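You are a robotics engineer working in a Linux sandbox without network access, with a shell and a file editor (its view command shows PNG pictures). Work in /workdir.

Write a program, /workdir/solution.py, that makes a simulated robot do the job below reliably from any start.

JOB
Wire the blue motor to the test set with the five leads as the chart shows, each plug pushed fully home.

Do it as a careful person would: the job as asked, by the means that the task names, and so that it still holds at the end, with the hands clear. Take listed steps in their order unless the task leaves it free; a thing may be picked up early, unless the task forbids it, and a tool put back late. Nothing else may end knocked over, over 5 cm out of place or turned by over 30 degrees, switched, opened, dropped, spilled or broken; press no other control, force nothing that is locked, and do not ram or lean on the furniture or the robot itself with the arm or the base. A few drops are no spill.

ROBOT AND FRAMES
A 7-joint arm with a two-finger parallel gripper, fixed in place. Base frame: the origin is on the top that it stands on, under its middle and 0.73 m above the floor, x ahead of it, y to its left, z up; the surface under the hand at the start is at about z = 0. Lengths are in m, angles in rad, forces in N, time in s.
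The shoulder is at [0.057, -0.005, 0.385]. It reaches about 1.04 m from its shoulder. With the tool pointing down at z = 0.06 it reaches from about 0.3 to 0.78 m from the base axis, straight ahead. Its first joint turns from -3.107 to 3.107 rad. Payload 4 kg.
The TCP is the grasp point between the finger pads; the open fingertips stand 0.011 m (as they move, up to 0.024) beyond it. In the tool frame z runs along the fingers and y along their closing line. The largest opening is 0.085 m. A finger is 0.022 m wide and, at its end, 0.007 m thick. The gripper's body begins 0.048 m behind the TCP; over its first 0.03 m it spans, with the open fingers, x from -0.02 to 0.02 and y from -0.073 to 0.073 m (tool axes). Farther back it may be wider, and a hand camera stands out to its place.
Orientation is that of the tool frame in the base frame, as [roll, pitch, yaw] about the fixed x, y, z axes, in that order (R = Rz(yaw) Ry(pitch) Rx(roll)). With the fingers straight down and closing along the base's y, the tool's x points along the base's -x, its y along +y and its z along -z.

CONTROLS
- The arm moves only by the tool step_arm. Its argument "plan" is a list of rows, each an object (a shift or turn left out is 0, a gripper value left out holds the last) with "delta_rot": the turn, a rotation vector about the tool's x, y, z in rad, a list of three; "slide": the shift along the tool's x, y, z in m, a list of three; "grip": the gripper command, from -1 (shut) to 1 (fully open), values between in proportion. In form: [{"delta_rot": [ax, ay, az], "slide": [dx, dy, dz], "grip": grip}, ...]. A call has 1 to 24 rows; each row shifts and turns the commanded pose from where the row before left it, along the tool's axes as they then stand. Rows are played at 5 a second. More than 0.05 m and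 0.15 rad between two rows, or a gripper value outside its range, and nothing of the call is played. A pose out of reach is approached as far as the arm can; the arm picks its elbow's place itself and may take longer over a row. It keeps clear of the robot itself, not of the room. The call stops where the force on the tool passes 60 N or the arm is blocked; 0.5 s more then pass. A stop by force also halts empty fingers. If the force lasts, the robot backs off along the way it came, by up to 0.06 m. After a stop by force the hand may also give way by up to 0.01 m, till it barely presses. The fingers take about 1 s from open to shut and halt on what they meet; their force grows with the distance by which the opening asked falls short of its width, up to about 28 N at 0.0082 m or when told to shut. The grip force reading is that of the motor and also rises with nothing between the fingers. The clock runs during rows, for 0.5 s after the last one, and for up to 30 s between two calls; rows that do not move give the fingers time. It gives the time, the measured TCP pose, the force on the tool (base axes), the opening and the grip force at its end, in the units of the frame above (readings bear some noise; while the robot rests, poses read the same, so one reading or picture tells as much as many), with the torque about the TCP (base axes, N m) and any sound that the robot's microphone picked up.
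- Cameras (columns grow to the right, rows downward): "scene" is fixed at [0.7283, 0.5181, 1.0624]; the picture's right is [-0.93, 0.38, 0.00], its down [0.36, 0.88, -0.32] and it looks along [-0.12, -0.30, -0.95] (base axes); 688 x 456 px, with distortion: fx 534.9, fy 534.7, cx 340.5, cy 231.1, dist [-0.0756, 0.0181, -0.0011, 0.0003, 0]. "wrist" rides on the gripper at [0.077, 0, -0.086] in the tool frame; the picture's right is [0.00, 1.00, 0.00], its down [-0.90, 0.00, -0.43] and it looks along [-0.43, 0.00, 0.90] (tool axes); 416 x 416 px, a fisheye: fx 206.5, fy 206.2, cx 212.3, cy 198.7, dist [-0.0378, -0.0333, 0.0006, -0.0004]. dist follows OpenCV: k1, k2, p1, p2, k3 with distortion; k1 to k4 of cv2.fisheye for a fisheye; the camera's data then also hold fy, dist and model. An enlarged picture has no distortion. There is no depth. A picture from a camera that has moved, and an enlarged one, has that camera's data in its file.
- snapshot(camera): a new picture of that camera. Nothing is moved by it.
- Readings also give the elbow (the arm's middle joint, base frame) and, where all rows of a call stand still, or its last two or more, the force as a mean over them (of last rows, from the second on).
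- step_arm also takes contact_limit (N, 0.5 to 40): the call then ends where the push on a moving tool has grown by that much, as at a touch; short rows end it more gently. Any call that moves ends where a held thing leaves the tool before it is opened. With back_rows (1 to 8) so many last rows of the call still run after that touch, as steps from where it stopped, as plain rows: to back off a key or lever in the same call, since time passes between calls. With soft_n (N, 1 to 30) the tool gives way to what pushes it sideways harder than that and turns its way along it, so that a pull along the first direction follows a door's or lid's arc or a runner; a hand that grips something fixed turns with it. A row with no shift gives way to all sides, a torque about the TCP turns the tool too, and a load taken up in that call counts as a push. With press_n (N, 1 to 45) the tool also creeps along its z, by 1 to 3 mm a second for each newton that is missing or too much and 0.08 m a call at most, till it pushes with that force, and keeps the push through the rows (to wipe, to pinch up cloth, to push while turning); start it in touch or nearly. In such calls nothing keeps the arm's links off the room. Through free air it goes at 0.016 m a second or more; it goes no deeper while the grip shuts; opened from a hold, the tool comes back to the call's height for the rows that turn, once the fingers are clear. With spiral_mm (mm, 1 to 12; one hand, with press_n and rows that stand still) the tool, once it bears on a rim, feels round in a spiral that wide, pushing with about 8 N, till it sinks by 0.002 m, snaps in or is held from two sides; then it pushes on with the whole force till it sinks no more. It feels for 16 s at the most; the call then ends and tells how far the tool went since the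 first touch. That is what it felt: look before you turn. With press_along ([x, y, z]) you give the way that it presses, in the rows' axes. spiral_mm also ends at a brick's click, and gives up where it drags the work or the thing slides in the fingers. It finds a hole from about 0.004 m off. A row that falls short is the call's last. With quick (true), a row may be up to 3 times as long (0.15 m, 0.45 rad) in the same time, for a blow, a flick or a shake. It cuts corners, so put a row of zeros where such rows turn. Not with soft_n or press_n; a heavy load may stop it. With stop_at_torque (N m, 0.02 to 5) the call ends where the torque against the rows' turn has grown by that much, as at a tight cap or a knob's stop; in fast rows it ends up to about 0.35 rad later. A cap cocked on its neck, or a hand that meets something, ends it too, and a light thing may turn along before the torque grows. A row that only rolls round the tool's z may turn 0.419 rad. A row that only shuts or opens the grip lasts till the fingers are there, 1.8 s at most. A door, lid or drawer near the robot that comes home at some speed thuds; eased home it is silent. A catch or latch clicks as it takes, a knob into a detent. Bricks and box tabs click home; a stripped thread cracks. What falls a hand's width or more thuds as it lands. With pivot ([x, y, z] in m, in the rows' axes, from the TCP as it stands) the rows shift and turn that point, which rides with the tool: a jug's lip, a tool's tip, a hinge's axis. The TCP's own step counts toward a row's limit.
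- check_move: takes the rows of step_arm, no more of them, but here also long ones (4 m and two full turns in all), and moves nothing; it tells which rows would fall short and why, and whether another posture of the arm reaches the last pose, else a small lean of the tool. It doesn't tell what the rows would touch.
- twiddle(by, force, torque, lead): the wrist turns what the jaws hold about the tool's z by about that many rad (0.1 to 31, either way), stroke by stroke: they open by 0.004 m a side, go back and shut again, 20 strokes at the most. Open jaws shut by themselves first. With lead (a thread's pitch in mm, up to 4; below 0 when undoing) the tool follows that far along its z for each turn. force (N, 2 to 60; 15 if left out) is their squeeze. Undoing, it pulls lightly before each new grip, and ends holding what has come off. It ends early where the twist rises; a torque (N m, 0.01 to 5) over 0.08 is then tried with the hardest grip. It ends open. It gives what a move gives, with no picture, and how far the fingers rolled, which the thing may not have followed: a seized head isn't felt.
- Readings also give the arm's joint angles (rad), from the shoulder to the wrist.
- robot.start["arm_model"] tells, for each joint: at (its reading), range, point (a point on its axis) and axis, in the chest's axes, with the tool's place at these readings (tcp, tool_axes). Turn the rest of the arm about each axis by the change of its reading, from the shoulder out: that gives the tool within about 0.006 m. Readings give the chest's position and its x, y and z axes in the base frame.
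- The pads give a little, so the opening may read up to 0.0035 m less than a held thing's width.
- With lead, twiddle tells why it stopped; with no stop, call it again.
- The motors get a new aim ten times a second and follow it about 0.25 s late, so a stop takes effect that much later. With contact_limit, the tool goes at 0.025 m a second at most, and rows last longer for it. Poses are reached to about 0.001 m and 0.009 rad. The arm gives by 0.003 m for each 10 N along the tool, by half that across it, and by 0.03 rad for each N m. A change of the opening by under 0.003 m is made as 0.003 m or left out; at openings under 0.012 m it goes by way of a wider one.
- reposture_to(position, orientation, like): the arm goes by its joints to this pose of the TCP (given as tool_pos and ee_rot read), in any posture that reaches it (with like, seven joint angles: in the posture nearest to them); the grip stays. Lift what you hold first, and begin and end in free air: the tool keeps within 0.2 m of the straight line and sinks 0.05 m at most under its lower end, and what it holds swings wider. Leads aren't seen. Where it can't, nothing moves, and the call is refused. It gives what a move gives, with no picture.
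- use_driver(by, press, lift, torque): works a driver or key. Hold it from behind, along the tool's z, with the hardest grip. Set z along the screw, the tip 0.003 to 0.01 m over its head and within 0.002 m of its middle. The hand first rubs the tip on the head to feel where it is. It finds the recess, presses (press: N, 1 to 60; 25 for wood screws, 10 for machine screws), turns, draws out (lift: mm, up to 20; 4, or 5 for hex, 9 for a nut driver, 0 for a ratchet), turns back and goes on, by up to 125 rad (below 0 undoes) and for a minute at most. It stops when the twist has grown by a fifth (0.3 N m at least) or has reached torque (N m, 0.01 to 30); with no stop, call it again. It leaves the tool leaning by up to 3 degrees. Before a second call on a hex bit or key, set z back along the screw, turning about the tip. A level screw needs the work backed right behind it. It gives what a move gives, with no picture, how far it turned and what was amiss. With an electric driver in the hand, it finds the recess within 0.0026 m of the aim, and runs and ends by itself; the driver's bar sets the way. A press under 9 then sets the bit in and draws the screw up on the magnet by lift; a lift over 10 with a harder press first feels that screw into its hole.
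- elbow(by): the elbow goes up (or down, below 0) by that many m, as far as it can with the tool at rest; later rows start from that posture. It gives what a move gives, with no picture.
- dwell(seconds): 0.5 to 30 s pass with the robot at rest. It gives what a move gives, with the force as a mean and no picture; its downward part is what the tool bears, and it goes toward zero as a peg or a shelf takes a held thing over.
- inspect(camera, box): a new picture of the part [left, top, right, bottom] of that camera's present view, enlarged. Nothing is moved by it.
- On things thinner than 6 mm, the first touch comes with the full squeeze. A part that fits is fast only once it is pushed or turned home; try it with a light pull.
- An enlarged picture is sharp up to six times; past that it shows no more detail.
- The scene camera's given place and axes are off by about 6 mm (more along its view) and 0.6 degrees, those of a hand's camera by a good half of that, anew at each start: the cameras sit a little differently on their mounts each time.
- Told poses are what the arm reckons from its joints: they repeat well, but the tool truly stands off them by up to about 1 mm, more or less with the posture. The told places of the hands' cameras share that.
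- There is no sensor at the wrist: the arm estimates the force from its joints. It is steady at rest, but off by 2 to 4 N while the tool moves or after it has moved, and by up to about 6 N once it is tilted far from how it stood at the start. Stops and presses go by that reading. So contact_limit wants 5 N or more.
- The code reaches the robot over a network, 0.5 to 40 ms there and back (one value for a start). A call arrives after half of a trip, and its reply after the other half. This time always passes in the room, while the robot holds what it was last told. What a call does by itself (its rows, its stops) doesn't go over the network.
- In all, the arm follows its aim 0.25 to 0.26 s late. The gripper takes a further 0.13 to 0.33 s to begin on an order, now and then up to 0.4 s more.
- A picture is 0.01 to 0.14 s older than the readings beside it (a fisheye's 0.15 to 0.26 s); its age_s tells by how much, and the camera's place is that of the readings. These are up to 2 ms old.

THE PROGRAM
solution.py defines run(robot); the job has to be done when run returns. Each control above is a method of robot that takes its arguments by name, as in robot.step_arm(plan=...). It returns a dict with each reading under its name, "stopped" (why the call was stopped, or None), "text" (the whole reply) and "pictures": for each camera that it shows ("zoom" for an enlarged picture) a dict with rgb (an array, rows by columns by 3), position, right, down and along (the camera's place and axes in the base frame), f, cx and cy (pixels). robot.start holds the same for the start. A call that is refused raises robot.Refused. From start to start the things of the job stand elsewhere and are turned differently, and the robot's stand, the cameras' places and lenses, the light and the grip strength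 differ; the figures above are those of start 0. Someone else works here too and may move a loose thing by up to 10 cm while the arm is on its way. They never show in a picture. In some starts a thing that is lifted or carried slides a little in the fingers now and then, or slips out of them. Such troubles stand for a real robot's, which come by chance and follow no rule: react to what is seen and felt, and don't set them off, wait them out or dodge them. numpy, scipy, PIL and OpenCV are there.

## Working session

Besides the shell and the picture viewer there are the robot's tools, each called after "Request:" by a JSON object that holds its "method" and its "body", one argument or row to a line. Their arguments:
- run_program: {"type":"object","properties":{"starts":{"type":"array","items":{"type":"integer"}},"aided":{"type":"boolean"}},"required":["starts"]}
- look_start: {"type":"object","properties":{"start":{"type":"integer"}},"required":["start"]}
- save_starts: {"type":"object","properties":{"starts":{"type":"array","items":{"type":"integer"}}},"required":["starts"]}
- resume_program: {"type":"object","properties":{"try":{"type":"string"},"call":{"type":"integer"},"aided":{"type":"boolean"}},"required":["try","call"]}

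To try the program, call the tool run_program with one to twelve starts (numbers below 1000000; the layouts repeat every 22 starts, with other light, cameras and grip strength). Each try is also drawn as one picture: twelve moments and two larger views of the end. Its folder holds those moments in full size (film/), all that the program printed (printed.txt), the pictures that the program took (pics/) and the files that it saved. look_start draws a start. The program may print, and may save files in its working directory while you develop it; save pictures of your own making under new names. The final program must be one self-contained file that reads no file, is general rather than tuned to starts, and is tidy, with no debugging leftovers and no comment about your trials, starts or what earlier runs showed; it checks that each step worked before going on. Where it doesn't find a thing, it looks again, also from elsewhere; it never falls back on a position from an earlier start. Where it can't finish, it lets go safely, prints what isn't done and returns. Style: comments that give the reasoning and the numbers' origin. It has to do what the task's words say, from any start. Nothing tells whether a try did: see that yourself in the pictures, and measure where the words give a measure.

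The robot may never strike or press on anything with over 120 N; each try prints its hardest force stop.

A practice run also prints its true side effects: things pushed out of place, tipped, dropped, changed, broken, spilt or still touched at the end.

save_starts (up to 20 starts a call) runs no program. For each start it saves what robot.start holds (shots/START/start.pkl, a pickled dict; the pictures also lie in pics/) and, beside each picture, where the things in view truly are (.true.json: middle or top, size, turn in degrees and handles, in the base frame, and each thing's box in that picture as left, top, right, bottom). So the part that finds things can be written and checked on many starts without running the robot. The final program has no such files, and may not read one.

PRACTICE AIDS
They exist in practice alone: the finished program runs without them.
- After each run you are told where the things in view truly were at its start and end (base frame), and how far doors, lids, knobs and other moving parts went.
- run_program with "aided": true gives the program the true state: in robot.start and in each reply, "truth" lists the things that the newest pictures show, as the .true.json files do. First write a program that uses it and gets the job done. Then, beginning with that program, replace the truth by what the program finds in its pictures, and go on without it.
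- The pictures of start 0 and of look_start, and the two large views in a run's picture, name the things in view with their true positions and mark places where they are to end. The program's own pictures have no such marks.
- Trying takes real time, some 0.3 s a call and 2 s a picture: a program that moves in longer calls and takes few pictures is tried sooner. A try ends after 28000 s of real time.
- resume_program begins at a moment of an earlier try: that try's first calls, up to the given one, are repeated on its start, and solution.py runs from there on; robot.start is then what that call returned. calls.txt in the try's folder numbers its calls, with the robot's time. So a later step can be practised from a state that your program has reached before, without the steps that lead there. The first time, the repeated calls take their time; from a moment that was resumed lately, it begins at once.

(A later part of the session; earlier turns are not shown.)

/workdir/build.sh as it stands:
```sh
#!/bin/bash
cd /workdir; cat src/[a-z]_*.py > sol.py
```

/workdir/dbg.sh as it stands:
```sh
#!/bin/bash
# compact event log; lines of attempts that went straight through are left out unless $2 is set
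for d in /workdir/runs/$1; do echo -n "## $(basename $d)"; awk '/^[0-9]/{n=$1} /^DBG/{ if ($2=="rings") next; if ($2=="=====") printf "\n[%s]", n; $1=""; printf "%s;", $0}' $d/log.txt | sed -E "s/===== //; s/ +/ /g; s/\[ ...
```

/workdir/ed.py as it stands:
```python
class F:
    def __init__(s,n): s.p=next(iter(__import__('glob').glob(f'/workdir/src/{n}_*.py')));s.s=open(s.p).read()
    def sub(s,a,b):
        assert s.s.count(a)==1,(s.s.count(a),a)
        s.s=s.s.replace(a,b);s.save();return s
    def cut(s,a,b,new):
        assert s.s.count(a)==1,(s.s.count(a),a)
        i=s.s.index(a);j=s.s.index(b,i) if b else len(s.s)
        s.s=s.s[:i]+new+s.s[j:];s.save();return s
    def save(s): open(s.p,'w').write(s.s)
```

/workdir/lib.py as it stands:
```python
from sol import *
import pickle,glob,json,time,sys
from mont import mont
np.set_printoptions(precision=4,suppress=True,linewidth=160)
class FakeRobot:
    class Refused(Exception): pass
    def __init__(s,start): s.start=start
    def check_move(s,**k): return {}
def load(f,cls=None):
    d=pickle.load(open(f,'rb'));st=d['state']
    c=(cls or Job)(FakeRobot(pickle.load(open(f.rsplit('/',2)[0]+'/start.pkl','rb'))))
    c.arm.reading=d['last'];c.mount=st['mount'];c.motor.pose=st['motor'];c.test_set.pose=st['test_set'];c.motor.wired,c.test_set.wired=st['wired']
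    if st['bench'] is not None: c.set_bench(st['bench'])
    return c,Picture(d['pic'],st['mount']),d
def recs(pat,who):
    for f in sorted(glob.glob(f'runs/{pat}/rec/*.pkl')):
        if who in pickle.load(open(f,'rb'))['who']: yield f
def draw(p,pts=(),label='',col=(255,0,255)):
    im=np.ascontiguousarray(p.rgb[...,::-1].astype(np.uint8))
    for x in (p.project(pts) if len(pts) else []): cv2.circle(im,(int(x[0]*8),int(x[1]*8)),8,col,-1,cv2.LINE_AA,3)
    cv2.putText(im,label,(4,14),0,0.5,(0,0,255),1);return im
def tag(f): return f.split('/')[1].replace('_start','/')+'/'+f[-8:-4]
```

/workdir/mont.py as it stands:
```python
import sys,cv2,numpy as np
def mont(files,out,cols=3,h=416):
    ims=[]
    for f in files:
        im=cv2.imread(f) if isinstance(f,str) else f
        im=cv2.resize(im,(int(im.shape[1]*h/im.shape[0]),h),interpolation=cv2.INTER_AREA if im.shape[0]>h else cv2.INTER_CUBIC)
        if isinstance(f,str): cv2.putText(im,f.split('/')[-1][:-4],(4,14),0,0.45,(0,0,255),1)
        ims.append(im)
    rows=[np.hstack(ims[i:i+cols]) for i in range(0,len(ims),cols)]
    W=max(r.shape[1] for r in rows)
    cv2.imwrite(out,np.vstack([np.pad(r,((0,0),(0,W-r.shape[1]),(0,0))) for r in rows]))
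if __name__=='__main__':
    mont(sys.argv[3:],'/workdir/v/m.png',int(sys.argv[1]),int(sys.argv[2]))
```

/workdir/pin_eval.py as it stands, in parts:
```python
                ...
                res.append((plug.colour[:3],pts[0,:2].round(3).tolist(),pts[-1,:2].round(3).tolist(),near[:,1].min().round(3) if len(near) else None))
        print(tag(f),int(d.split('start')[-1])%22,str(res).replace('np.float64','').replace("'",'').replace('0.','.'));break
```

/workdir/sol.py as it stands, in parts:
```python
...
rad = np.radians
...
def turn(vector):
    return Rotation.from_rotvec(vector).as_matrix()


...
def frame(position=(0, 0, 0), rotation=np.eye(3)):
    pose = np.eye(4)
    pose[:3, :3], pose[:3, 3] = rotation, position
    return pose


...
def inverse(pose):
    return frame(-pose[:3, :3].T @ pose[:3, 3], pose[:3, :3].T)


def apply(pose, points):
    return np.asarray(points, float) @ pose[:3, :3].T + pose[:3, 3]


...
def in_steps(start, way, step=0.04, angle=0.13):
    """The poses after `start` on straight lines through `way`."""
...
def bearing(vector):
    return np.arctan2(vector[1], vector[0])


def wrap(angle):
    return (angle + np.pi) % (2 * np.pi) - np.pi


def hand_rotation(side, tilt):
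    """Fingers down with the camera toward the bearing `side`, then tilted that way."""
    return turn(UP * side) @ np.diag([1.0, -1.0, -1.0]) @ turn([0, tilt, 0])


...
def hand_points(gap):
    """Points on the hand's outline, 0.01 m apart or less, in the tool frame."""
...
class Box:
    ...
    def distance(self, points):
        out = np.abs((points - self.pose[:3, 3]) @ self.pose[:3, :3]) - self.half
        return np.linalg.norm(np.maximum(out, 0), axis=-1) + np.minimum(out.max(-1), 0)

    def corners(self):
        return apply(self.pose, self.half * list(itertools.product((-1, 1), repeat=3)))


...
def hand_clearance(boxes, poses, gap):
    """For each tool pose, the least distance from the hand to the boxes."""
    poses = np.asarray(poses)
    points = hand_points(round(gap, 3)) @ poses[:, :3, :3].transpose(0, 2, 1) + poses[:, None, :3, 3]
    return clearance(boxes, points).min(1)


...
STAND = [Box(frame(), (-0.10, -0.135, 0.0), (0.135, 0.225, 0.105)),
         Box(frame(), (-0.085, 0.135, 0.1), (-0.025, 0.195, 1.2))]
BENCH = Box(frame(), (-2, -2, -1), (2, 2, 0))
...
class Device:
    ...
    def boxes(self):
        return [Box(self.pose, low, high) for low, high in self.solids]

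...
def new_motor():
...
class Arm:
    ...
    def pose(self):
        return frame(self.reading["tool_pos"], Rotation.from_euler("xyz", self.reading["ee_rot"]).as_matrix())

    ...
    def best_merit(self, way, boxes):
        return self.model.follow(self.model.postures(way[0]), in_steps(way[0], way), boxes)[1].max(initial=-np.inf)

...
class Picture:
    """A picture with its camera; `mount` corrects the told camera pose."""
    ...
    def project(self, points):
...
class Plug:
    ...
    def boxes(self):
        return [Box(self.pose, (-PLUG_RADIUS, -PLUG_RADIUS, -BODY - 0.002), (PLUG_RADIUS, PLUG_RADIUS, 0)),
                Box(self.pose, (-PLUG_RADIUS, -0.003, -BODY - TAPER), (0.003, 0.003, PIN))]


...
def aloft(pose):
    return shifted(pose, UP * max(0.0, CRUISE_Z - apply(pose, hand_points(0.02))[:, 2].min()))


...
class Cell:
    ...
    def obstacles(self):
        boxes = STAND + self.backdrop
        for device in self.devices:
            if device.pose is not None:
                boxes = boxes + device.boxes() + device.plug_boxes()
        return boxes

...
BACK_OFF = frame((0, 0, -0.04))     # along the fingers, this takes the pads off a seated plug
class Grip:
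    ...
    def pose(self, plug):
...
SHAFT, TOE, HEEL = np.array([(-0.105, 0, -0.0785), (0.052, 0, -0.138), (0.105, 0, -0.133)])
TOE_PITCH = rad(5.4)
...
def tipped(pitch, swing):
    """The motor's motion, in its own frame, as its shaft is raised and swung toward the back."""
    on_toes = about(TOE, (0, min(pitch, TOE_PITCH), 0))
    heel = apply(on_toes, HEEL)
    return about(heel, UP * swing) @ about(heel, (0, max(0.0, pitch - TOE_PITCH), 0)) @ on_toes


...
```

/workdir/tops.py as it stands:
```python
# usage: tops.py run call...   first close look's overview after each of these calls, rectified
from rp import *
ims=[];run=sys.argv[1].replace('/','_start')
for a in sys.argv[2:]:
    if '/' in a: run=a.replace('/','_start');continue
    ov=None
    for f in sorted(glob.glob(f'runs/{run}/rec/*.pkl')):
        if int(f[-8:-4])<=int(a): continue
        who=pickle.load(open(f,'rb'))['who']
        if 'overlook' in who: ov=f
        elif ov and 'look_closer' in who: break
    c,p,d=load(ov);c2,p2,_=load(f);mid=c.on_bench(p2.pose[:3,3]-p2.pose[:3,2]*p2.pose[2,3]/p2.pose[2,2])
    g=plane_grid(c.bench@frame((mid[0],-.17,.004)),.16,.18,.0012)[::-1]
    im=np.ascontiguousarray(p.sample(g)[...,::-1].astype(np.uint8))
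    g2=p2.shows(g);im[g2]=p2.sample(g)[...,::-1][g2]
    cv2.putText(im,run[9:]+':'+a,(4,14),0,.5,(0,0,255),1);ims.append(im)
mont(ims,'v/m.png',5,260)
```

Request:
{"method": "run_program", "body": {
  "starts": [29,54,37],
  "aided": true
}}

```text
start 29: the program ran to its end; ended at 352 s after 263 calls; force stops 0; side effects: none; picture: runs/025_start29/film.png
truly, at the start (base frame, m): red test lead middle [0.451, 0.414, 0.002]; red plug middle [0.757, 0.432, 0.006], turned 85.0 degrees; red plug middle [0.145, 0.396, 0.006], turned 67.0 degrees; black test lead middle [0.365, 0.294, 0.002]; black plug middle [0.673, 0.325, 0.006], turned 67.0 degrees; yellow test lead middle [0.486, 0.382, 0.005]; yellow plug middle [0.783, 0.37, 0.006], turned 85.0 degrees; yellow plug middle [0.203, 0.464, 0.006], turned -108.0 degrees; blue test lead middle [0.315, 0.355, 0.002]; blue plug middle [0.624, 0.361, 0.006], turned 51.0 degrees; blue plug middle [0.005, 0.348, 0.006], turned 77.0 degrees; green test lead middle [0.343, 0.432, 0.002]; green plug middle [0.652, 0.449, 0.006], turned 77.0 degrees; green plug middle [0.035, 0.414, 0.006], turned 84.0 degrees; wiring chart middle [0.686, -0.011, 0.133], turned -176.0 degrees; motor test set middle [0.55, 0.208, 0.035], turned -174.0 degrees
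truly, at the end (base frame, m): red test lead middle [0.451, 0.413, 0.002]; red plug middle [0.757, 0.432, 0.006], turned 78.0 degrees; red plug middle [0.145, 0.396, 0.006], turned 69.0 degrees; black test lead middle [0.408, 0.304, 0.134]; black plug middle [0.586, 0.25, 0.081], turned 140.0 degrees; black plug middle [0.258, 0.202, 0.149], turned -85.0 degrees; yellow test lead middle [0.486, 0.382, 0.005]; yellow plug middle [0.783, 0.37, 0.006], turned 83.0 degrees; yellow plug middle [0.202, 0.464, 0.006], turned -112.0 degrees; blue test lead middle [0.315, 0.355, 0.002]; blue plug middle [0.624, 0.361, 0.006], turned 50.0 degrees; blue plug middle [0.005, 0.348, 0.006], turned 76.0 degrees; green test lead middle [0.343, 0.432, 0.002]; green plug middle [0.652, 0.449, 0.006], turned 78.0 degrees; green plug middle [0.035, 0.414, 0.006], turned 83.0 degrees; blue motor middle [0.284, 0.197, 0.069], turned -145.0 degrees

start 54: the program ran to its end; ended at 650 s after 439 calls; force stops 0; side effects: none; picture: runs/025_start54/film.png
truly, at the start (base frame, m): red test lead middle [0.62, 0.329, 0.004]; red plug middle [0.927, 0.304, 0.006], turned 81.0 degrees; red plug middle [0.315, 0.371, 0.006], turned 69.0 degrees; black test lead middle [0.481, 0.227, 0.002]; black plug middle [0.786, 0.277, 0.006], turned 70.0 degrees; black plug middle [0.175, 0.176, 0.006], turned 80.0 degrees; yellow test lead middle [0.491, 0.432, 0.002]; yellow plug middle [0.801, 0.436, 0.006], turned 63.0 degrees; yellow plug middle [0.182, 0.428, 0.006], turned 58.0 degrees; blue test lead middle [0.552, 0.35, 0.002]; blue plug middle [0.858, 0.371, 0.006], turned -87.0 degrees; blue plug middle [0.244, 0.338, 0.006], turned 66.0 degrees; green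 test lead middle [0.451, 0.333, 0.004]; green plug middle [0.754, 0.386, 0.007], turned -169.0 degrees; green plug middle [0.146, 0.29, 0.006], turned 96.0 degrees; blue motor middle [0.376, 0.194, 0.069], turned -175.0 degrees
truly, at the end (base frame, m): red test lead middle [0.62, 0.329, 0.004]; red plug middle [0.927, 0.304, 0.006], turned 73.0 degrees; red plug middle [0.315, 0.371, 0.006], turned -80.0 degrees; black test lead middle [0.314, 0.327, 0.007]; black plug middle [0.105, 0.373, 0.007], turned 54.0 degrees; black plug middle [0.291, 0.202, 0.006], turned -102.0 degrees; yellow test lead middle [0.491, 0.432, 0.002]; yellow plug middle [0.801, 0.436, 0.006], turned 63.0 degrees; yellow plug middle [0.182, 0.426, 0.006], turned -77.0 degrees; blue test lead middle [0.552, 0.35, 0.002]; blue plug middle [0.858, 0.371, 0.006], turned 34.0 degrees; blue plug middle [0.244, 0.338, 0.006], turned 60.0 degrees; green test lead middle [0.451, 0.333, 0.004]; green plug middle [0.755, 0.386, 0.007], turned -168.0 degrees; green plug middle [0.145, 0.29, 0.006], turned 93.0 degrees; blue motor middle [0.381, 0.184, 0.069], turned -169.0 degrees

start 37: the program ran to its end; ended at 540 s after 388 calls; force stops 0; side effects: none; picture: runs/025_start37/film.png
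truly, at the start (base frame, m): red test lead middle [0.605, 0.305, 0.002]; red plug middle [0.914, 0.29, 0.006], turned 55.0 degrees; red plug middle [0.295, 0.32, 0.006], turned 44.0 degrees; black test lead middle [0.512, 0.173, 0.002]; black plug middle [0.813, 0.231, 0.006], turned 92.0 degrees; black plug middle [0.212, 0.106, 0.006], turned 102.0 degrees; yellow test lead middle [0.498, 0.389, 0.002]; yellow plug middle [0.808, 0.39, 0.006], turned 63.0 degrees; yellow plug middle [0.189, 0.388, 0.006], turned 58.0 degrees; blue test lead middle [0.448, 0.287, 0.002]; blue plug middle [0.755, 0.262, 0.006], turned -30.0 degrees; blue plug middle [0.139, 0.288, 0.006], turned 78.0 degrees; green test lead middle [0.489, 0.344, 0.002]; green plug middle [0.798, 0.344, 0.006], turned 77.0 degrees; green plug middle [0.179, 0.343, 0.006], turned 78.0 degrees; blue motor middle [0.384, 0.135, 0.069], turned -178.0 degrees
truly, at the end (base frame, m): red test lead middle [0.611, 0.212, 0.048]; red plug middle [0.767, 0.276, 0.013], turned 141.0 degrees; red plug middle [0.375, 0.304, 0.007], turned -116.0 degrees; black test lead middle [0.484, 0.165, 0.081]; black plug middle [0.708, 0.156, 0.081], turned 92.0 degrees; black plug middle [0.36, 0.077, 0.149], turned -18.0 degrees; yellow test lead middle [0.498, 0.389, 0.002]; yellow plug middle [0.808, 0.39, 0.006], turned 63.0 degrees; yellow plug middle [0.189, 0.388, 0.006], turned 58.0 degrees; blue test lead middle [0.45, 0.292, 0.002]; blue plug middle [0.757, 0.295, 0.006], turned -106.0 degrees; blue plug middle [0.141, 0.288, 0.006], turned 76.0 degrees; green test lead middle [0.489, 0.344, 0.002]; green plug middle [0.798, 0.344, 0.006], turned 76.0 degrees; green plug middle [0.179, 0.343, 0.006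], turned 77.0 degrees; blue motor middle [0.387, 0.08, 0.069], turned -129.0 degrees
```

```bash
cd /workdir; for s in 29 54 37; do ./dbg.sh 025_start$s all | cut -c1-260 | head -16; echo; done; cat > t.py <<'EOF'
from lib import *
ims=[]
for s in (29,54,37):
    fs=[f for f in sorted(glob.glob(f'runs/025_start{s}/rec/*.pkl')) if pickle.load(open(f,'rb'))['who'].endswith('turn_motor')]
    row=[draw(load(f)[1],label=tag(f)) for f in fs[:5]]
    ims+=row+[np.zeros_like(row[0])]*(5-len(row))
mont(ims,'v/m.png',5,330)
EOF
python t.py
```

```text
## 025_start29
[90] turn 42.0 [.2661 .2567 .1378]; lift 36.0 51.0; set down [4.3,5.8,22.1] .0108;
[119] turn 5.0 [.2836 .1978 .1378];
[121] black set; rough[.13,-.19];
[147] black set; over -.5 6.1; hop 5.0; push T -11.7;
[188] black motor; rough[-.41,-.24];
[220] black motor; over -.0 6.8; hop 7.6; push T -9.9;
[259] turn -37.0 [.2832 .1977 .1382]; !! the motors shaft is out of reach;
[261] turn -37.0 [.2832 .1977 .1382]; !! the motors shaft is out of reach;
[262] turn -37.0 [.2832 .1977 .1382]; !! the motors shaft is out of reach;
[263] END 2 t 351.2 real 334;

## 025_start54
[85] turn 42.0 [.3769 .1941 .1379]; lift 36.0 40.0; stall 40 .0; set down [2.1,-.7,-.8] .0;
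[112] turn 40.0 [.3781 .1908 .1378]; lift 40.0 45.0; stall 46 .0; set down [-1.5,.8,-2.6] .0;
[143] turn 38.0 [.3799 .1871 .1378]; lift 38.0 45.0; stall 42 .0; set down [.8,.5,-2.1] .0;
[174] black set; rough[.15,-.19]; !! the fingers didnt get the lead alone;
[198] black set; rough[.15,-.19]; slip 1.6; over -.9 6.2; hop 4.7; push T -18.9;
[245] black motor; !! there is no way to get at the black plug; afresh; drawn T [.5,-1.4,-.1] .0128; over 5.7 4.6; hop 1.8; hop 1.0; hop 4.8; push F -15.3; drawn T [1.0,-.1,-2.5] .0128; over 1.1 4.2; !! the plug has slid in the fingers;
[329] black set; !! there is no way to get at the black plug;
[374] black motor; !! there is no way to get at the black plug;
[390] black set; !! there is no way to get at the black plug;
[439] black motor;
[439] END 0 t 650.1 real 651;

## 025_start37
[85] turn 42.0 [.3834 .1358 .1379]; lift 36.0 45.0; set down [-2.4,.1,18.4] .0108;
[113] turn 5.0 [.401 .0785 .1395];
[115] black set; rough[.15,-.18]; !! the fingers landed on something;
[147] black set; rough[.08,-.12]; !! the fingers landed on something;
[178] black set; rough[.04,-.14]; slip -3.7; !! the fingers didnt get the lead alone;
[218] black set; rough[.03,-.13]; slip 1.4; over -3.0 6.7; hop 4.8; push T -12.0;
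[262] black motor; rough[-.47,-.32]; slip 6.0; slip -2.0; !! the sockets of the motor are not where they were;
[325] black motor; over -.3 5.8; hop 6.0; push T -16.3;
[384] turn -49.0 [.3857 .0805 .1377]; !! the motors shaft is out of reach;
[386] turn -49.0 [.3857 .0805 .1377]; !! the motors shaft is out of reach;
[387] turn -49.0 [.3857 .0805 .1377]; !! the motors shaft is out of reach;
[388] END 2 t 538.8 real 659;
```

View /workdir/v/m.png

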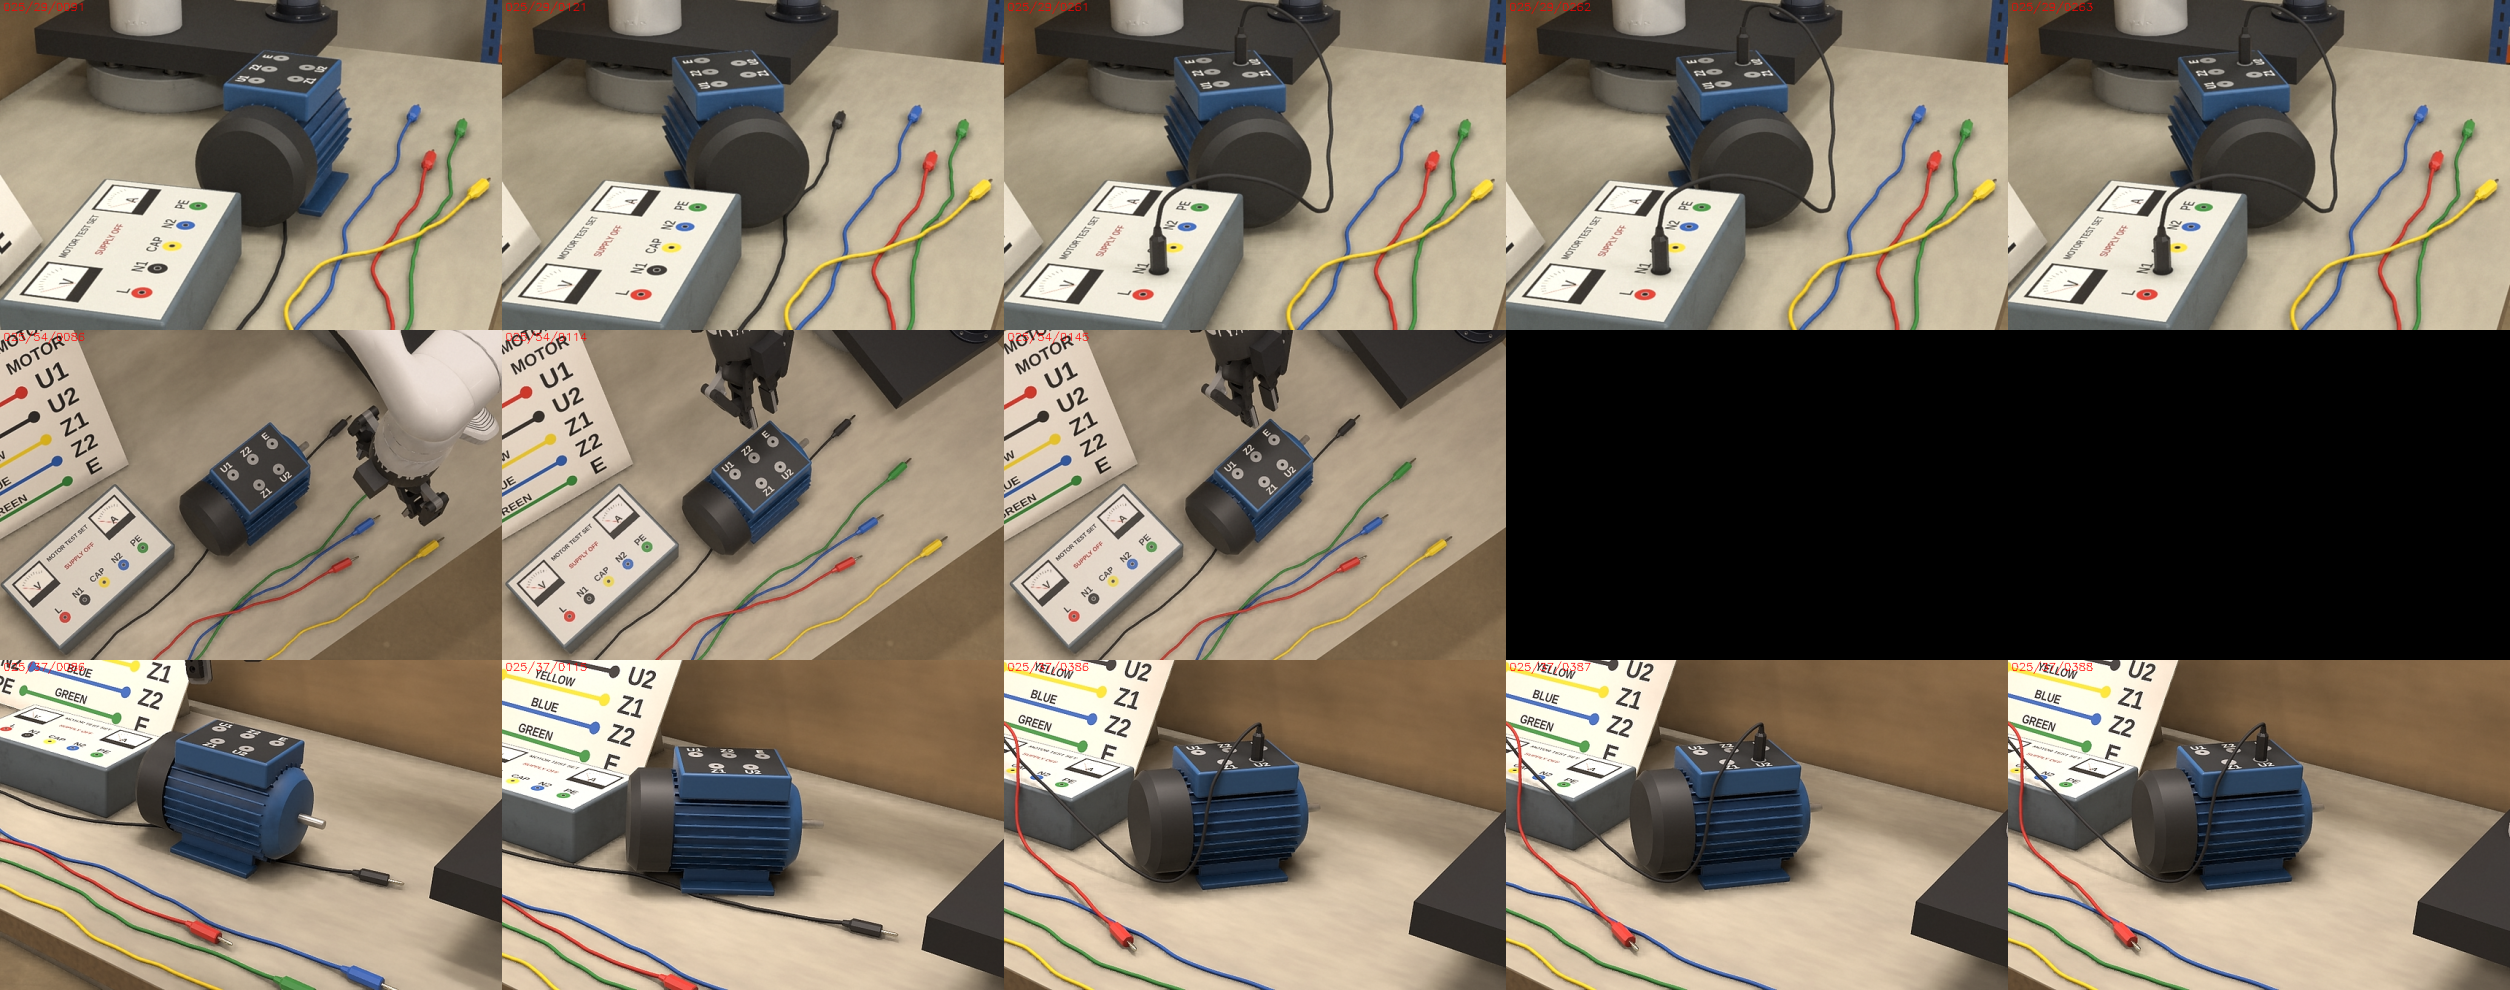

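```bash
cd /workdir; for s in 29 54 37; do echo == $s; awk '/turn 42/{f=1} f{print} /set down/{if(f)exit}' runs/025_start$s/log.txt | grep -v -e pic -e DBG | cut -c1-200 | sed -E 's/ [a-z_\/]*\/(play|swing) / /; s/, /,/g' | tail -9; done; grep -h check runs/025_start{29,37}/log.txt | cut -c1-220 | tail -8
```

```text
== 29
93 step t 121.0 p [0.1794,0.3243,0.281] F [-0.3,0.1,1.7] gap 0.0851 q [1.2,0.7,0.0,1.5,-0.0,1.6,1.9] <genexpr>/travel/move/attempt/play 
94 step t 121.9 p [0.1727,0.2993,0.2803] F [0.4,-0.6,1.4] gap 0.0851 q [1.3,0.8,0.1,1.4,0.0,1.8,1.8] <genexpr>/travel/move/attempt/play 
95 step t 123.7 p [0.1727,0.2993,0.2801] F [0.7,-1.0,1.5] gap 0.0284 q [1.3,0.8,0.1,1.4,0.0,1.8,1.8] 
96 step t 125.4 p [0.1738,0.3002,0.0922] F [0.4,-0.3,0.2] gap 0.0284 q [1.3,1.2,0.1,1.4,-0.0,1.5,1.8] 
97 step t 127.8 p [0.1645,0.2696,0.0688] F [0.5,0.6,1.0] gap 0.0284 q [1.3,1.2,0.1,1.5,-0.0,1.3,1.8] 
98 step t 129.3 p [0.1649,0.2678,0.0715] F [0.8,-2.4,5.2] gap 0.0108 q [1.3,1.2,0.1,1.5,-0.0,1.4,1.8] 
99 step t 134.7 p [0.191,0.2167,0.1117] F [-9.6,-2.3,-15.8] gap 0.0117 q [1.2,1.1,-0.0,1.6,0.2,1.4,2.1] 
100 step t 140.0 p [0.1949,0.1496,0.074] F [-3.4,1.4,6.8] gap 0.0108 q [1.4,1.1,0.1,2.0,0.4,0.9,1.9] 
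101 step t 141.0 p [0.1946,0.1487,0.0732] F [4.3,5.8,22.1] gap 0.0108 q [1.5,1.1,0.1,2.0,0.4,0.9,1.8] 
== 54
87 repo t 99.8 p [0.2693,0.2196,0.2793] F [0.9,0.3,-2.4] gap 0.0851 q [0.6,0.8,-1.0,1.7,0.7,1.7,1.4] swing_motor/<genexpr>/travel/swing ['like [0.01,-0.01,0.03,-0.0,-0.01,-0.01,0.02]']
89 step t 100.6 p [0.2693,0.2195,0.2791] F [0.9,0.1,-2.2] gap 0.0851 q [0.6,0.8,-1.0,1.7,0.7,1.7,1.4] <genexpr>/travel/move/attempt/play 
90 step t 102.3 p [0.2692,0.2195,0.279] F [1.2,-0.7,-1.5] gap 0.0281 q [0.6,0.8,-1.0,1.7,0.7,1.7,1.4] 
91 step t 104.0 p [0.2691,0.2183,0.1007] F [0.7,-0.1,-0.7] gap 0.0281 q [0.7,1.2,-0.8,1.8,0.9,1.4,1.3] 
92 step t 106.1 p [0.2715,0.1941,0.0703] F [0.8,2.0,-1.0] gap 0.0281 q [0.6,1.2,-0.8,1.8,1.0,1.4,1.2] 
93 step t 107.2 p [0.2716,0.1918,0.072] F [-0.3,-3.6,3.1] gap 0.0108 q [0.6,1.2,-0.8,1.9,1.0,1.4,1.2] 
94 step t 110.4 p [0.2903,0.1973,0.1147] F [2.1,-0.7,-0.8] gap 0.0 q [0.5,1.2,-0.8,1.7,0.8,1.5,1.6] ['stopped in row 12: the held thing left the tool; the 
== 37
87 repo t 96.5 p [0.2827,0.17,0.2803] F [0.8,-0.6,-0.6] gap 0.0852 q [0.4,0.9,-1.0,1.7,0.7,1.8,1.4] swing_motor/<genexpr>/travel/swing ['like [-0.0,0.0,-0.01,-0.0,0.0,0.0,-0.01]']
89 step t 97.2 p [0.2824,0.1702,0.279] F [0.2,-0.8,0.0] gap 0.0852 q [0.4,0.9,-1.0,1.7,0.7,1.8,1.4] <genexpr>/travel/move/attempt/play 
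90 step t 98.7 p [0.2824,0.1702,0.279] F [0.2,-0.7,0.0] gap 0.0281 q [0.4,0.9,-1.0,1.7,0.7,1.8,1.4] 
91 step t 100.2 p [0.2819,0.1709,0.0972] F [0.4,-1.6,-0.2] gap 0.0281 q [0.5,1.2,-0.8,1.8,0.9,1.5,1.3] 
92 step t 102.4 p [0.2799,0.1423,0.0696] F [0.2,-1.3,-0.3] gap 0.0281 q [0.5,1.3,-0.8,1.8,1.0,1.4,1.2] 
93 step t 103.7 p [0.2801,0.14,0.0719] F [1.8,-5.6,4.5] gap 0.0108 q [0.5,1.3,-0.8,1.9,1.0,1.4,1.2] 
94 step t 109.0 p [0.3082,0.094,0.1149] F [-11.5,-3.4,-11.0] gap 0.012 q [0.3,1.2,-0.9,1.9,1.0,1.6,1.7] 
95 step t 114.3 p [0.319,0.0248,0.0762] F [-1.0,-2.5,7.6] gap 0.0108 q [0.4,1.3,-0.8,2.4,1.5,1.5,1.2] 
96 step t 115.4 p [0.3169,0.0239,0.0729] F [-2.4,0.1,18.4] gap 0.0108 q [0.4,1.3,-0.8,2.4,1.5,1.5,1.1] 
```

```bash
cd /workdir; cat > t.py <<'EOF'
from lib import *
res={}
for d in sorted(glob.glob('runs/0[12]*_start*')):
    n=int(d.split('start')[-1])%22
    if n in res: continue
    ch=None;st=None
    for f in sorted(glob.glob(d+'/rec/*.pkl'))[:22]:
        r=pickle.load(open(f,'rb'))
        tr=r['truth'] or []
        tr=tr.get('things',[]) if isinstance(tr,dict) else tr
        ch=ch or next((t for t in tr if t['name']=='wiring chart'),None)
        if r['state'] and r['state'].get('bench') is not None: st=r['state']
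    if ch and st: res[n]=(apply(inverse(st['bench']),ch['centre'])[:2].round(2).tolist(),int(np.degrees(wrap(rad(ch['yaw']+180)-bearing(st['bench'][:3,0])))),apply(inverse(st['bench']),st['motor'][:3,3])[:2].round(2).tolist());last=ch
print(res);print(last)
EOF
python t.py
```

```text
{5: ([0.13, -0.52], -1, [-0.28, -0.31]), 7: ([0.14, -0.53], 4, [-0.29, -0.26]), 13: ([0.06, -0.52], 5, [-0.3, -0.26])}
{'name': 'wiring chart', 'centre': [0.686, -0.104, 0.133], 'size': [0.42, 0.193, 0.265], 'yaw': -175.0, 'tilt': 0, 'foot_top_z': [0.0, 0.265]}
```

```bash
cd /workdir; python - <<'EOF'
from ed import F
a=F('a');d=F('d')
d.sub("stands behind the test set, 0.40 m or more","stands behind the test set's right half, 0.40 m or more")
d.sub("(-0.3, -0.1, 0), (0.3, 0, 0.32))","(-0.24, -0.1, 0), (0.38, 0, 0.32))")
EOF
./build.sh; cat > t.py <<'EOF'
from fake import *
m=new_motor();m.pose=np.eye(4)
def own(g,gap):
    P=apply(g,hand_points(gap));r=np.hypot(P[:,1],P[:,2]+.0785)
    body=np.maximum.reduce([r-.058,-.079-P[:,0],((r-.04)*.018-(P[:,0]+.079)*.016)/.024])
    return int(1000*m.boxes()[0].distance(P).min()),int(1000*body.min())
cs=[load(list(recs(f'025_start{s}','pinned'))[0])[0] for s in(29,54,37)]
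def grip(roll,lean,flip=0):
    R=turn([-rad(roll),0,0])@hand_rotation(np.pi*(1-flip),rad(lean)*(1-2*flip));return frame(SHAFT-R@(0,0,.004),R)
for roll,lean,flip in[(50,0,0),(55,0,0),(52,6,0),(55,10,0),(55,13,0),(60,13,0),(60,16,0),(50,6,1),(55,10,1)]:
    g=grip(roll,lean,flip);row=[]
    for c in cs:
        for S in (42,36,30):
            S=rad(S);P=rad(14)
            way=[c.motor.pose@tipped(*x)@g for x in [(0,0),(TOE_PITCH,0),*((P,t) for t in np.linspace(0,S,5)),(TOE_PITCH,S),(0,S)]]
            way=[aloft(way[0]@BACK_OFF),way[0]@BACK_OFF,*way,way[-1]@BACK_OFF,aloft(way[-1]@BACK_OFF)]
            row.append('%3d/%.1f'%(1000*hand_clearance(STAND+c.backdrop+[BENCH],in_steps(way[0],way,.015),.013).min(),max(0,min(c.arm.best_merit(w,c.obstacles()+[BENCH]) for w in(way,way[::-1])))))
        row.append('|')
    print(roll,lean,flip,own(g,.012),*row)
EOF
python t.py
```

```text
50 0 0 (8, 10) -18/0.7 -12/0.8  -6/0.8 |  36/0.0  35/0.4  30/0.7 |  35/0.0  35/0.0  34/0.4 |
55 0 0 (14, 10) -19/0.5 -14/0.6  -6/0.6 |  28/0.2  23/0.5  19/0.7 |  30/0.0  26/0.0  24/0.5 |
52 6 0 (5, 6) -10/0.7  -6/0.7   0/0.7 |  35/0.4  35/0.7  35/0.7 |  35/0.0  35/0.4  35/0.7 |
55 10 0 (5, 3)  -6/0.5  -4/0.5  -1/0.5 |  32/0.5  32/0.5  32/0.5 |  32/0.3  32/0.5  32/0.5 |
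55 13 0 (2, 1)  -1/0.5   0/0.4   0/0.5 |  31/0.5  31/0.4  31/0.5 |  32/0.5  32/0.4  32/0.5 |
60 13 0 (7, 1)  -8/0.2  -7/0.2  -7/0.2 |  25/0.3  25/0.3  25/0.4 |  25/0.3  25/0.3  25/0.4 |
60 16 0 (3, 0)  -6/0.2  -6/0.2  -5/0.2 |  24/0.3  24/0.3  24/0.4 |  24/0.3  24/0.3  24/0.4 |
50 6 1 (5, 6)  -9/0.7  -6/0.7  -4/0.7 |  35/0.4  35/0.7  35/0.7 |  35/0.0  35/0.4  35/0.7 |
55 10 1 (3, 3)  -8/0.5  -9/0.5  -8/0.5 |  32/0.5  32/0.5  32/0.5 |  32/0.3  32/0.5  32/0.5 |
```

```bash
cd /workdir; cat > t.py <<'EOF'
from fake import *
c,p,_=load(list(recs('025_start29','pinned'))[0])
R=turn([-rad(55),0,0])@hand_rotation(np.pi,rad(10));g=frame(SHAFT-R@(0,0,.004),R)
for P in (0,14):
  for S in (0,10,20,30,36,42):
    pose=c.motor.pose@tipped(rad(P),rad(S))@g;H=hand_points(.013);d=STAND[0].distance(apply(pose,H));i=d.argmin()
    print(P,S,int(d[i]*1000),H[i].round(3),apply(pose,H[i]).round(3),'back',int(1000*hand_clearance(STAND,[pose@BACK_OFF],.028)[0]))
ims=[]
def edges(b):
    C=b.corners();return np.vstack([np.linspace(C[i],C[j],25) for i in range(8) for j in range(i) if bin(i^j).count('1')==1])
for f in [list(recs('025_start29','pinned'))[0],list(recs('025_start29','connect/find_plug/overlook'))[2],'runs/025_start29/rec/0121.pkl']:
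    c,p,d=load(f)
    if '0121' in f: p=Picture(d['pic'],np.eye(4))
    im=draw(p)
    k=3 if im.shape[0]<430 and '0121' not in f else 1
    im=cv2.resize(im,None,fx=k,fy=k,interpolation=cv2.INTER_CUBIC)
    for x in p.project(edges(STAND[0])): cv2.circle(im,(int((x[0]+.5)*k),int((x[1]+.5)*k)),1,(0,255,255),-1)
    ims.append(im[:im.shape[0]*6//10,:im.shape[1]*6//10] if k>1 else im)
mont(ims,'v/m.png',3,500)
EOF
python t.py
```

```text
0 0 16 [ 0.011 -0.014  0.024] [0.146 0.237 0.06 ] back 44
0 10 15 [0.011 0.02  0.014] [0.15  0.225 0.039] back 20
0 20 12 [ 0.015  0.04  -0.022] [0.147 0.228 0.043] back 18
0 30 -1 [ 0.063  0.014 -0.084] [0.104 0.208 0.104] back 9
0 36 -4 [ 0.028  0.028 -0.103] [0.131 0.217 0.1  ] back 0
0 42 -1 [ 0.063  0.014 -0.084] [0.119 0.154 0.104] back -5
14 0 33 [ 0.011 -0.014  0.024] [0.167 0.237 0.108] back 66
14 10 30 [0.011 0.014 0.024] [0.165 0.216 0.086] back 44
14 20 27 [ 0.015  0.04  -0.015] [0.162 0.227 0.086] back 36
14 30 19 [ 0.016  0.066 -0.048] [0.154 0.229 0.082] back 27
14 36 17 [ 0.016  0.066 -0.076] [0.152 0.23  0.096] back 20
14 42 18 [ 0.016  0.066 -0.085] [0.153 0.215 0.101] back 13
```

View /workdir/v/m.png

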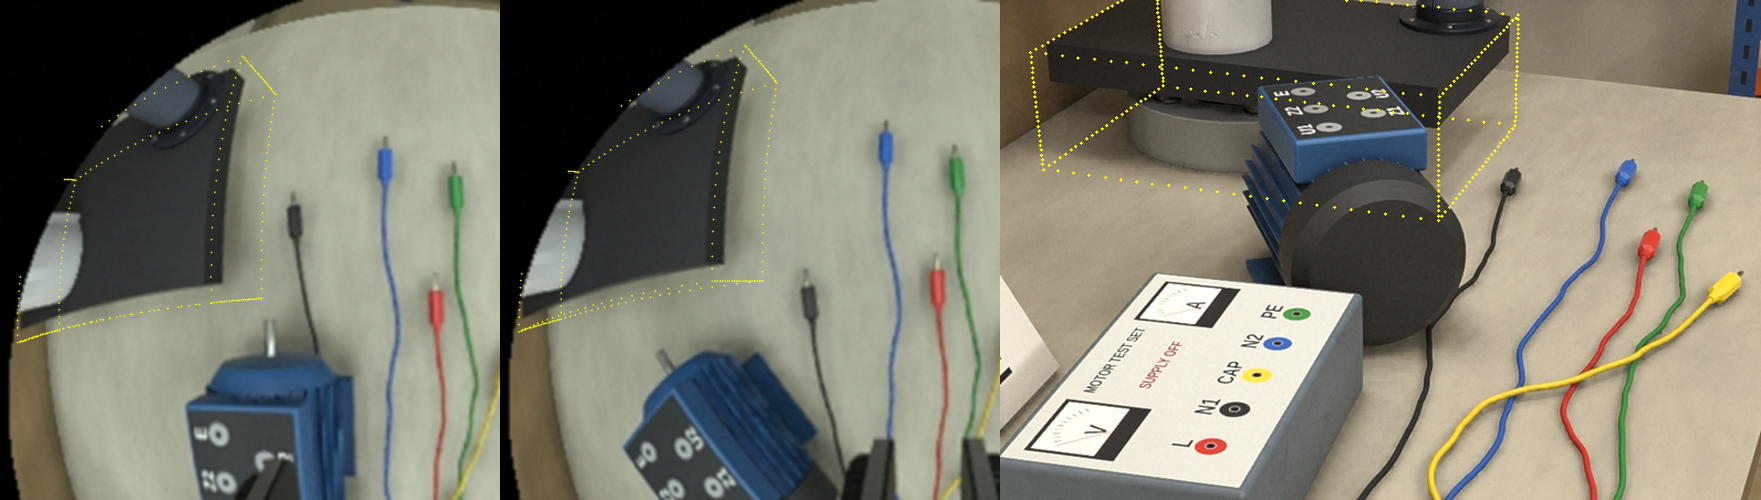

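```bash
cd /workdir; grep -E "DBG rough" runs/025_start{29,54,37}/log.txt | sed 's/np.float64//g' | cut -d/ -f2- | cut -c1-150; for x in 37:1 37:2 54:1; do s=${x%:*}; awk -v k=${x#*:} '/DBG rough/{n++} n==k{print} /TROUBLE/{if(n==k)exit}' runs/025_start$s/log.txt | tail -5 | grep -v DBG | cut -c1-200| sed -E 's/, /,/g; s/ q \[[^]]*\]//'; done; python tops.py 025/37 115 147 178 218 262
```

```text
025_start29/log.txt:DBG rough [0.012, 0.034, 0.0, 0.0, 0.0, 0.0] [[0.13, -0.19], [0.13, -0.18], [0.05, -0.12]]
025_start29/log.txt:DBG rough [0.015, 0.018, 0.0, 0.0, 0.0, 0.0] [[-0.41, -0.24], [-0.41, -0.24], [-0.41, -0.23]]
025_start54/log.txt:DBG rough [0.012, 0.034, 0.349, -0.209, 0.0, 0.0] [[0.15, -0.19], [0.14, -0.18], [0.07, -0.18]]
025_start54/log.txt:DBG rough [0.008, 0.018, 0.349, -0.209, 0.0, 0.0] [[0.15, -0.19], [0.15, -0.19], [0.09, -0.12]]
025_start37/log.txt:DBG rough [0.008, 0.018, 0.349, -0.209, 0.0, 0.0] [[0.15, -0.18], [0.15, -0.18], [0.07, -0.11]]
025_start37/log.txt:DBG rough [0.015, 0.018, 0.175, 0.0, 0.0, 0.004] [[0.08, -0.12], [0.08, -0.12], [0.03, -0.13]]
025_start37/log.txt:DBG rough [0.015, 0.018, 0.0, 0.0, 0.0, 0.004] [[0.04, -0.14], [0.04, -0.14], [0.01, -0.13]]
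025_start37/log.txt:DBG rough [0.015, 0.018, 0.175, 0.0, 0.0, 0.004] [[0.03, -0.13], [0.03, -0.13], [0.07, -0.09]]
025_start37/log.txt:DBG rough [0.015, 0.018, 0.349, 0.0, 0.0, 0.0] [[-0.47, -0.32], [-0.47, -0.32], [-0.45, -0.18]]
139 step t 166.9 p [0.7334,0.3062,0.0311] F [3.5,-2.0,-1.5] gap 0.0168 ect/take_aside/regrip/open_to/play 
140 step t 168.4 p [0.7155,0.3018,0.0286] F [5.2,-3.6,2.5] gap 0.0168 ake_aside/regrip/move/attempt/play 
141 step t 169.1 p [0.7118,0.3014,0.0275] F [5.4,-4.8,1.4] gap 0.0168 ake_aside/regrip/move/attempt/play 
142 step t 170.2 p [0.711,0.3016,0.0274] F [1.6,-4.6,0.7] gap 0.0168 _aside/regrip/shut_on/attempt/play ['stopped in row 2: the force on the tool changed b
170 step t 202.8 p [0.6845,0.2879,0.0298] F [1.4,-1.0,-1.5] gap 0.0168 ect/take_aside/regrip/open_to/play 
171 step t 204.7 p [0.6711,0.2871,0.0285] F [1.3,-1.7,-0.4] gap 0.0168 ake_aside/regrip/move/attempt/play 
172 step t 205.4 p [0.6689,0.2864,0.0278] F [3.9,-2.5,-1.8] gap 0.0168 ake_aside/regrip/move/attempt/play 
173 step t 206.5 p [0.6688,0.2868,0.0275] F [2.4,-3.9,-1.5] gap 0.0168 _aside/regrip/shut_on/attempt/play ['stopped in row 2: the force on the tool changed b
193 step t 248.4 p [0.7817,0.2818,0.0465] F [0.7,-0.3,-1.3] gap 0.034 ick_up/settle_at/move/attempt/play 
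194 step t 249.2 p [0.7812,0.281,0.0467] F [0.8,0.8,0.2] gap 0.034 ick_up/settle_at/move/attempt/play 
195 step t 250.9 p [0.7819,0.2819,0.03] F [0.4,0.1,1.6] gap 0.034 aside/pick_up/shut_on/attempt/play ['stopped in row 5: the force on the tool changed by as 
196 step t 252.8 p [0.7836,0.2836,0.0384] F [-2.1,-0.6,0.3] gap 0.0 aside/pick_up/shut_on/open_to/play ['stopped in row 1: the held thing left the tool; the 
```

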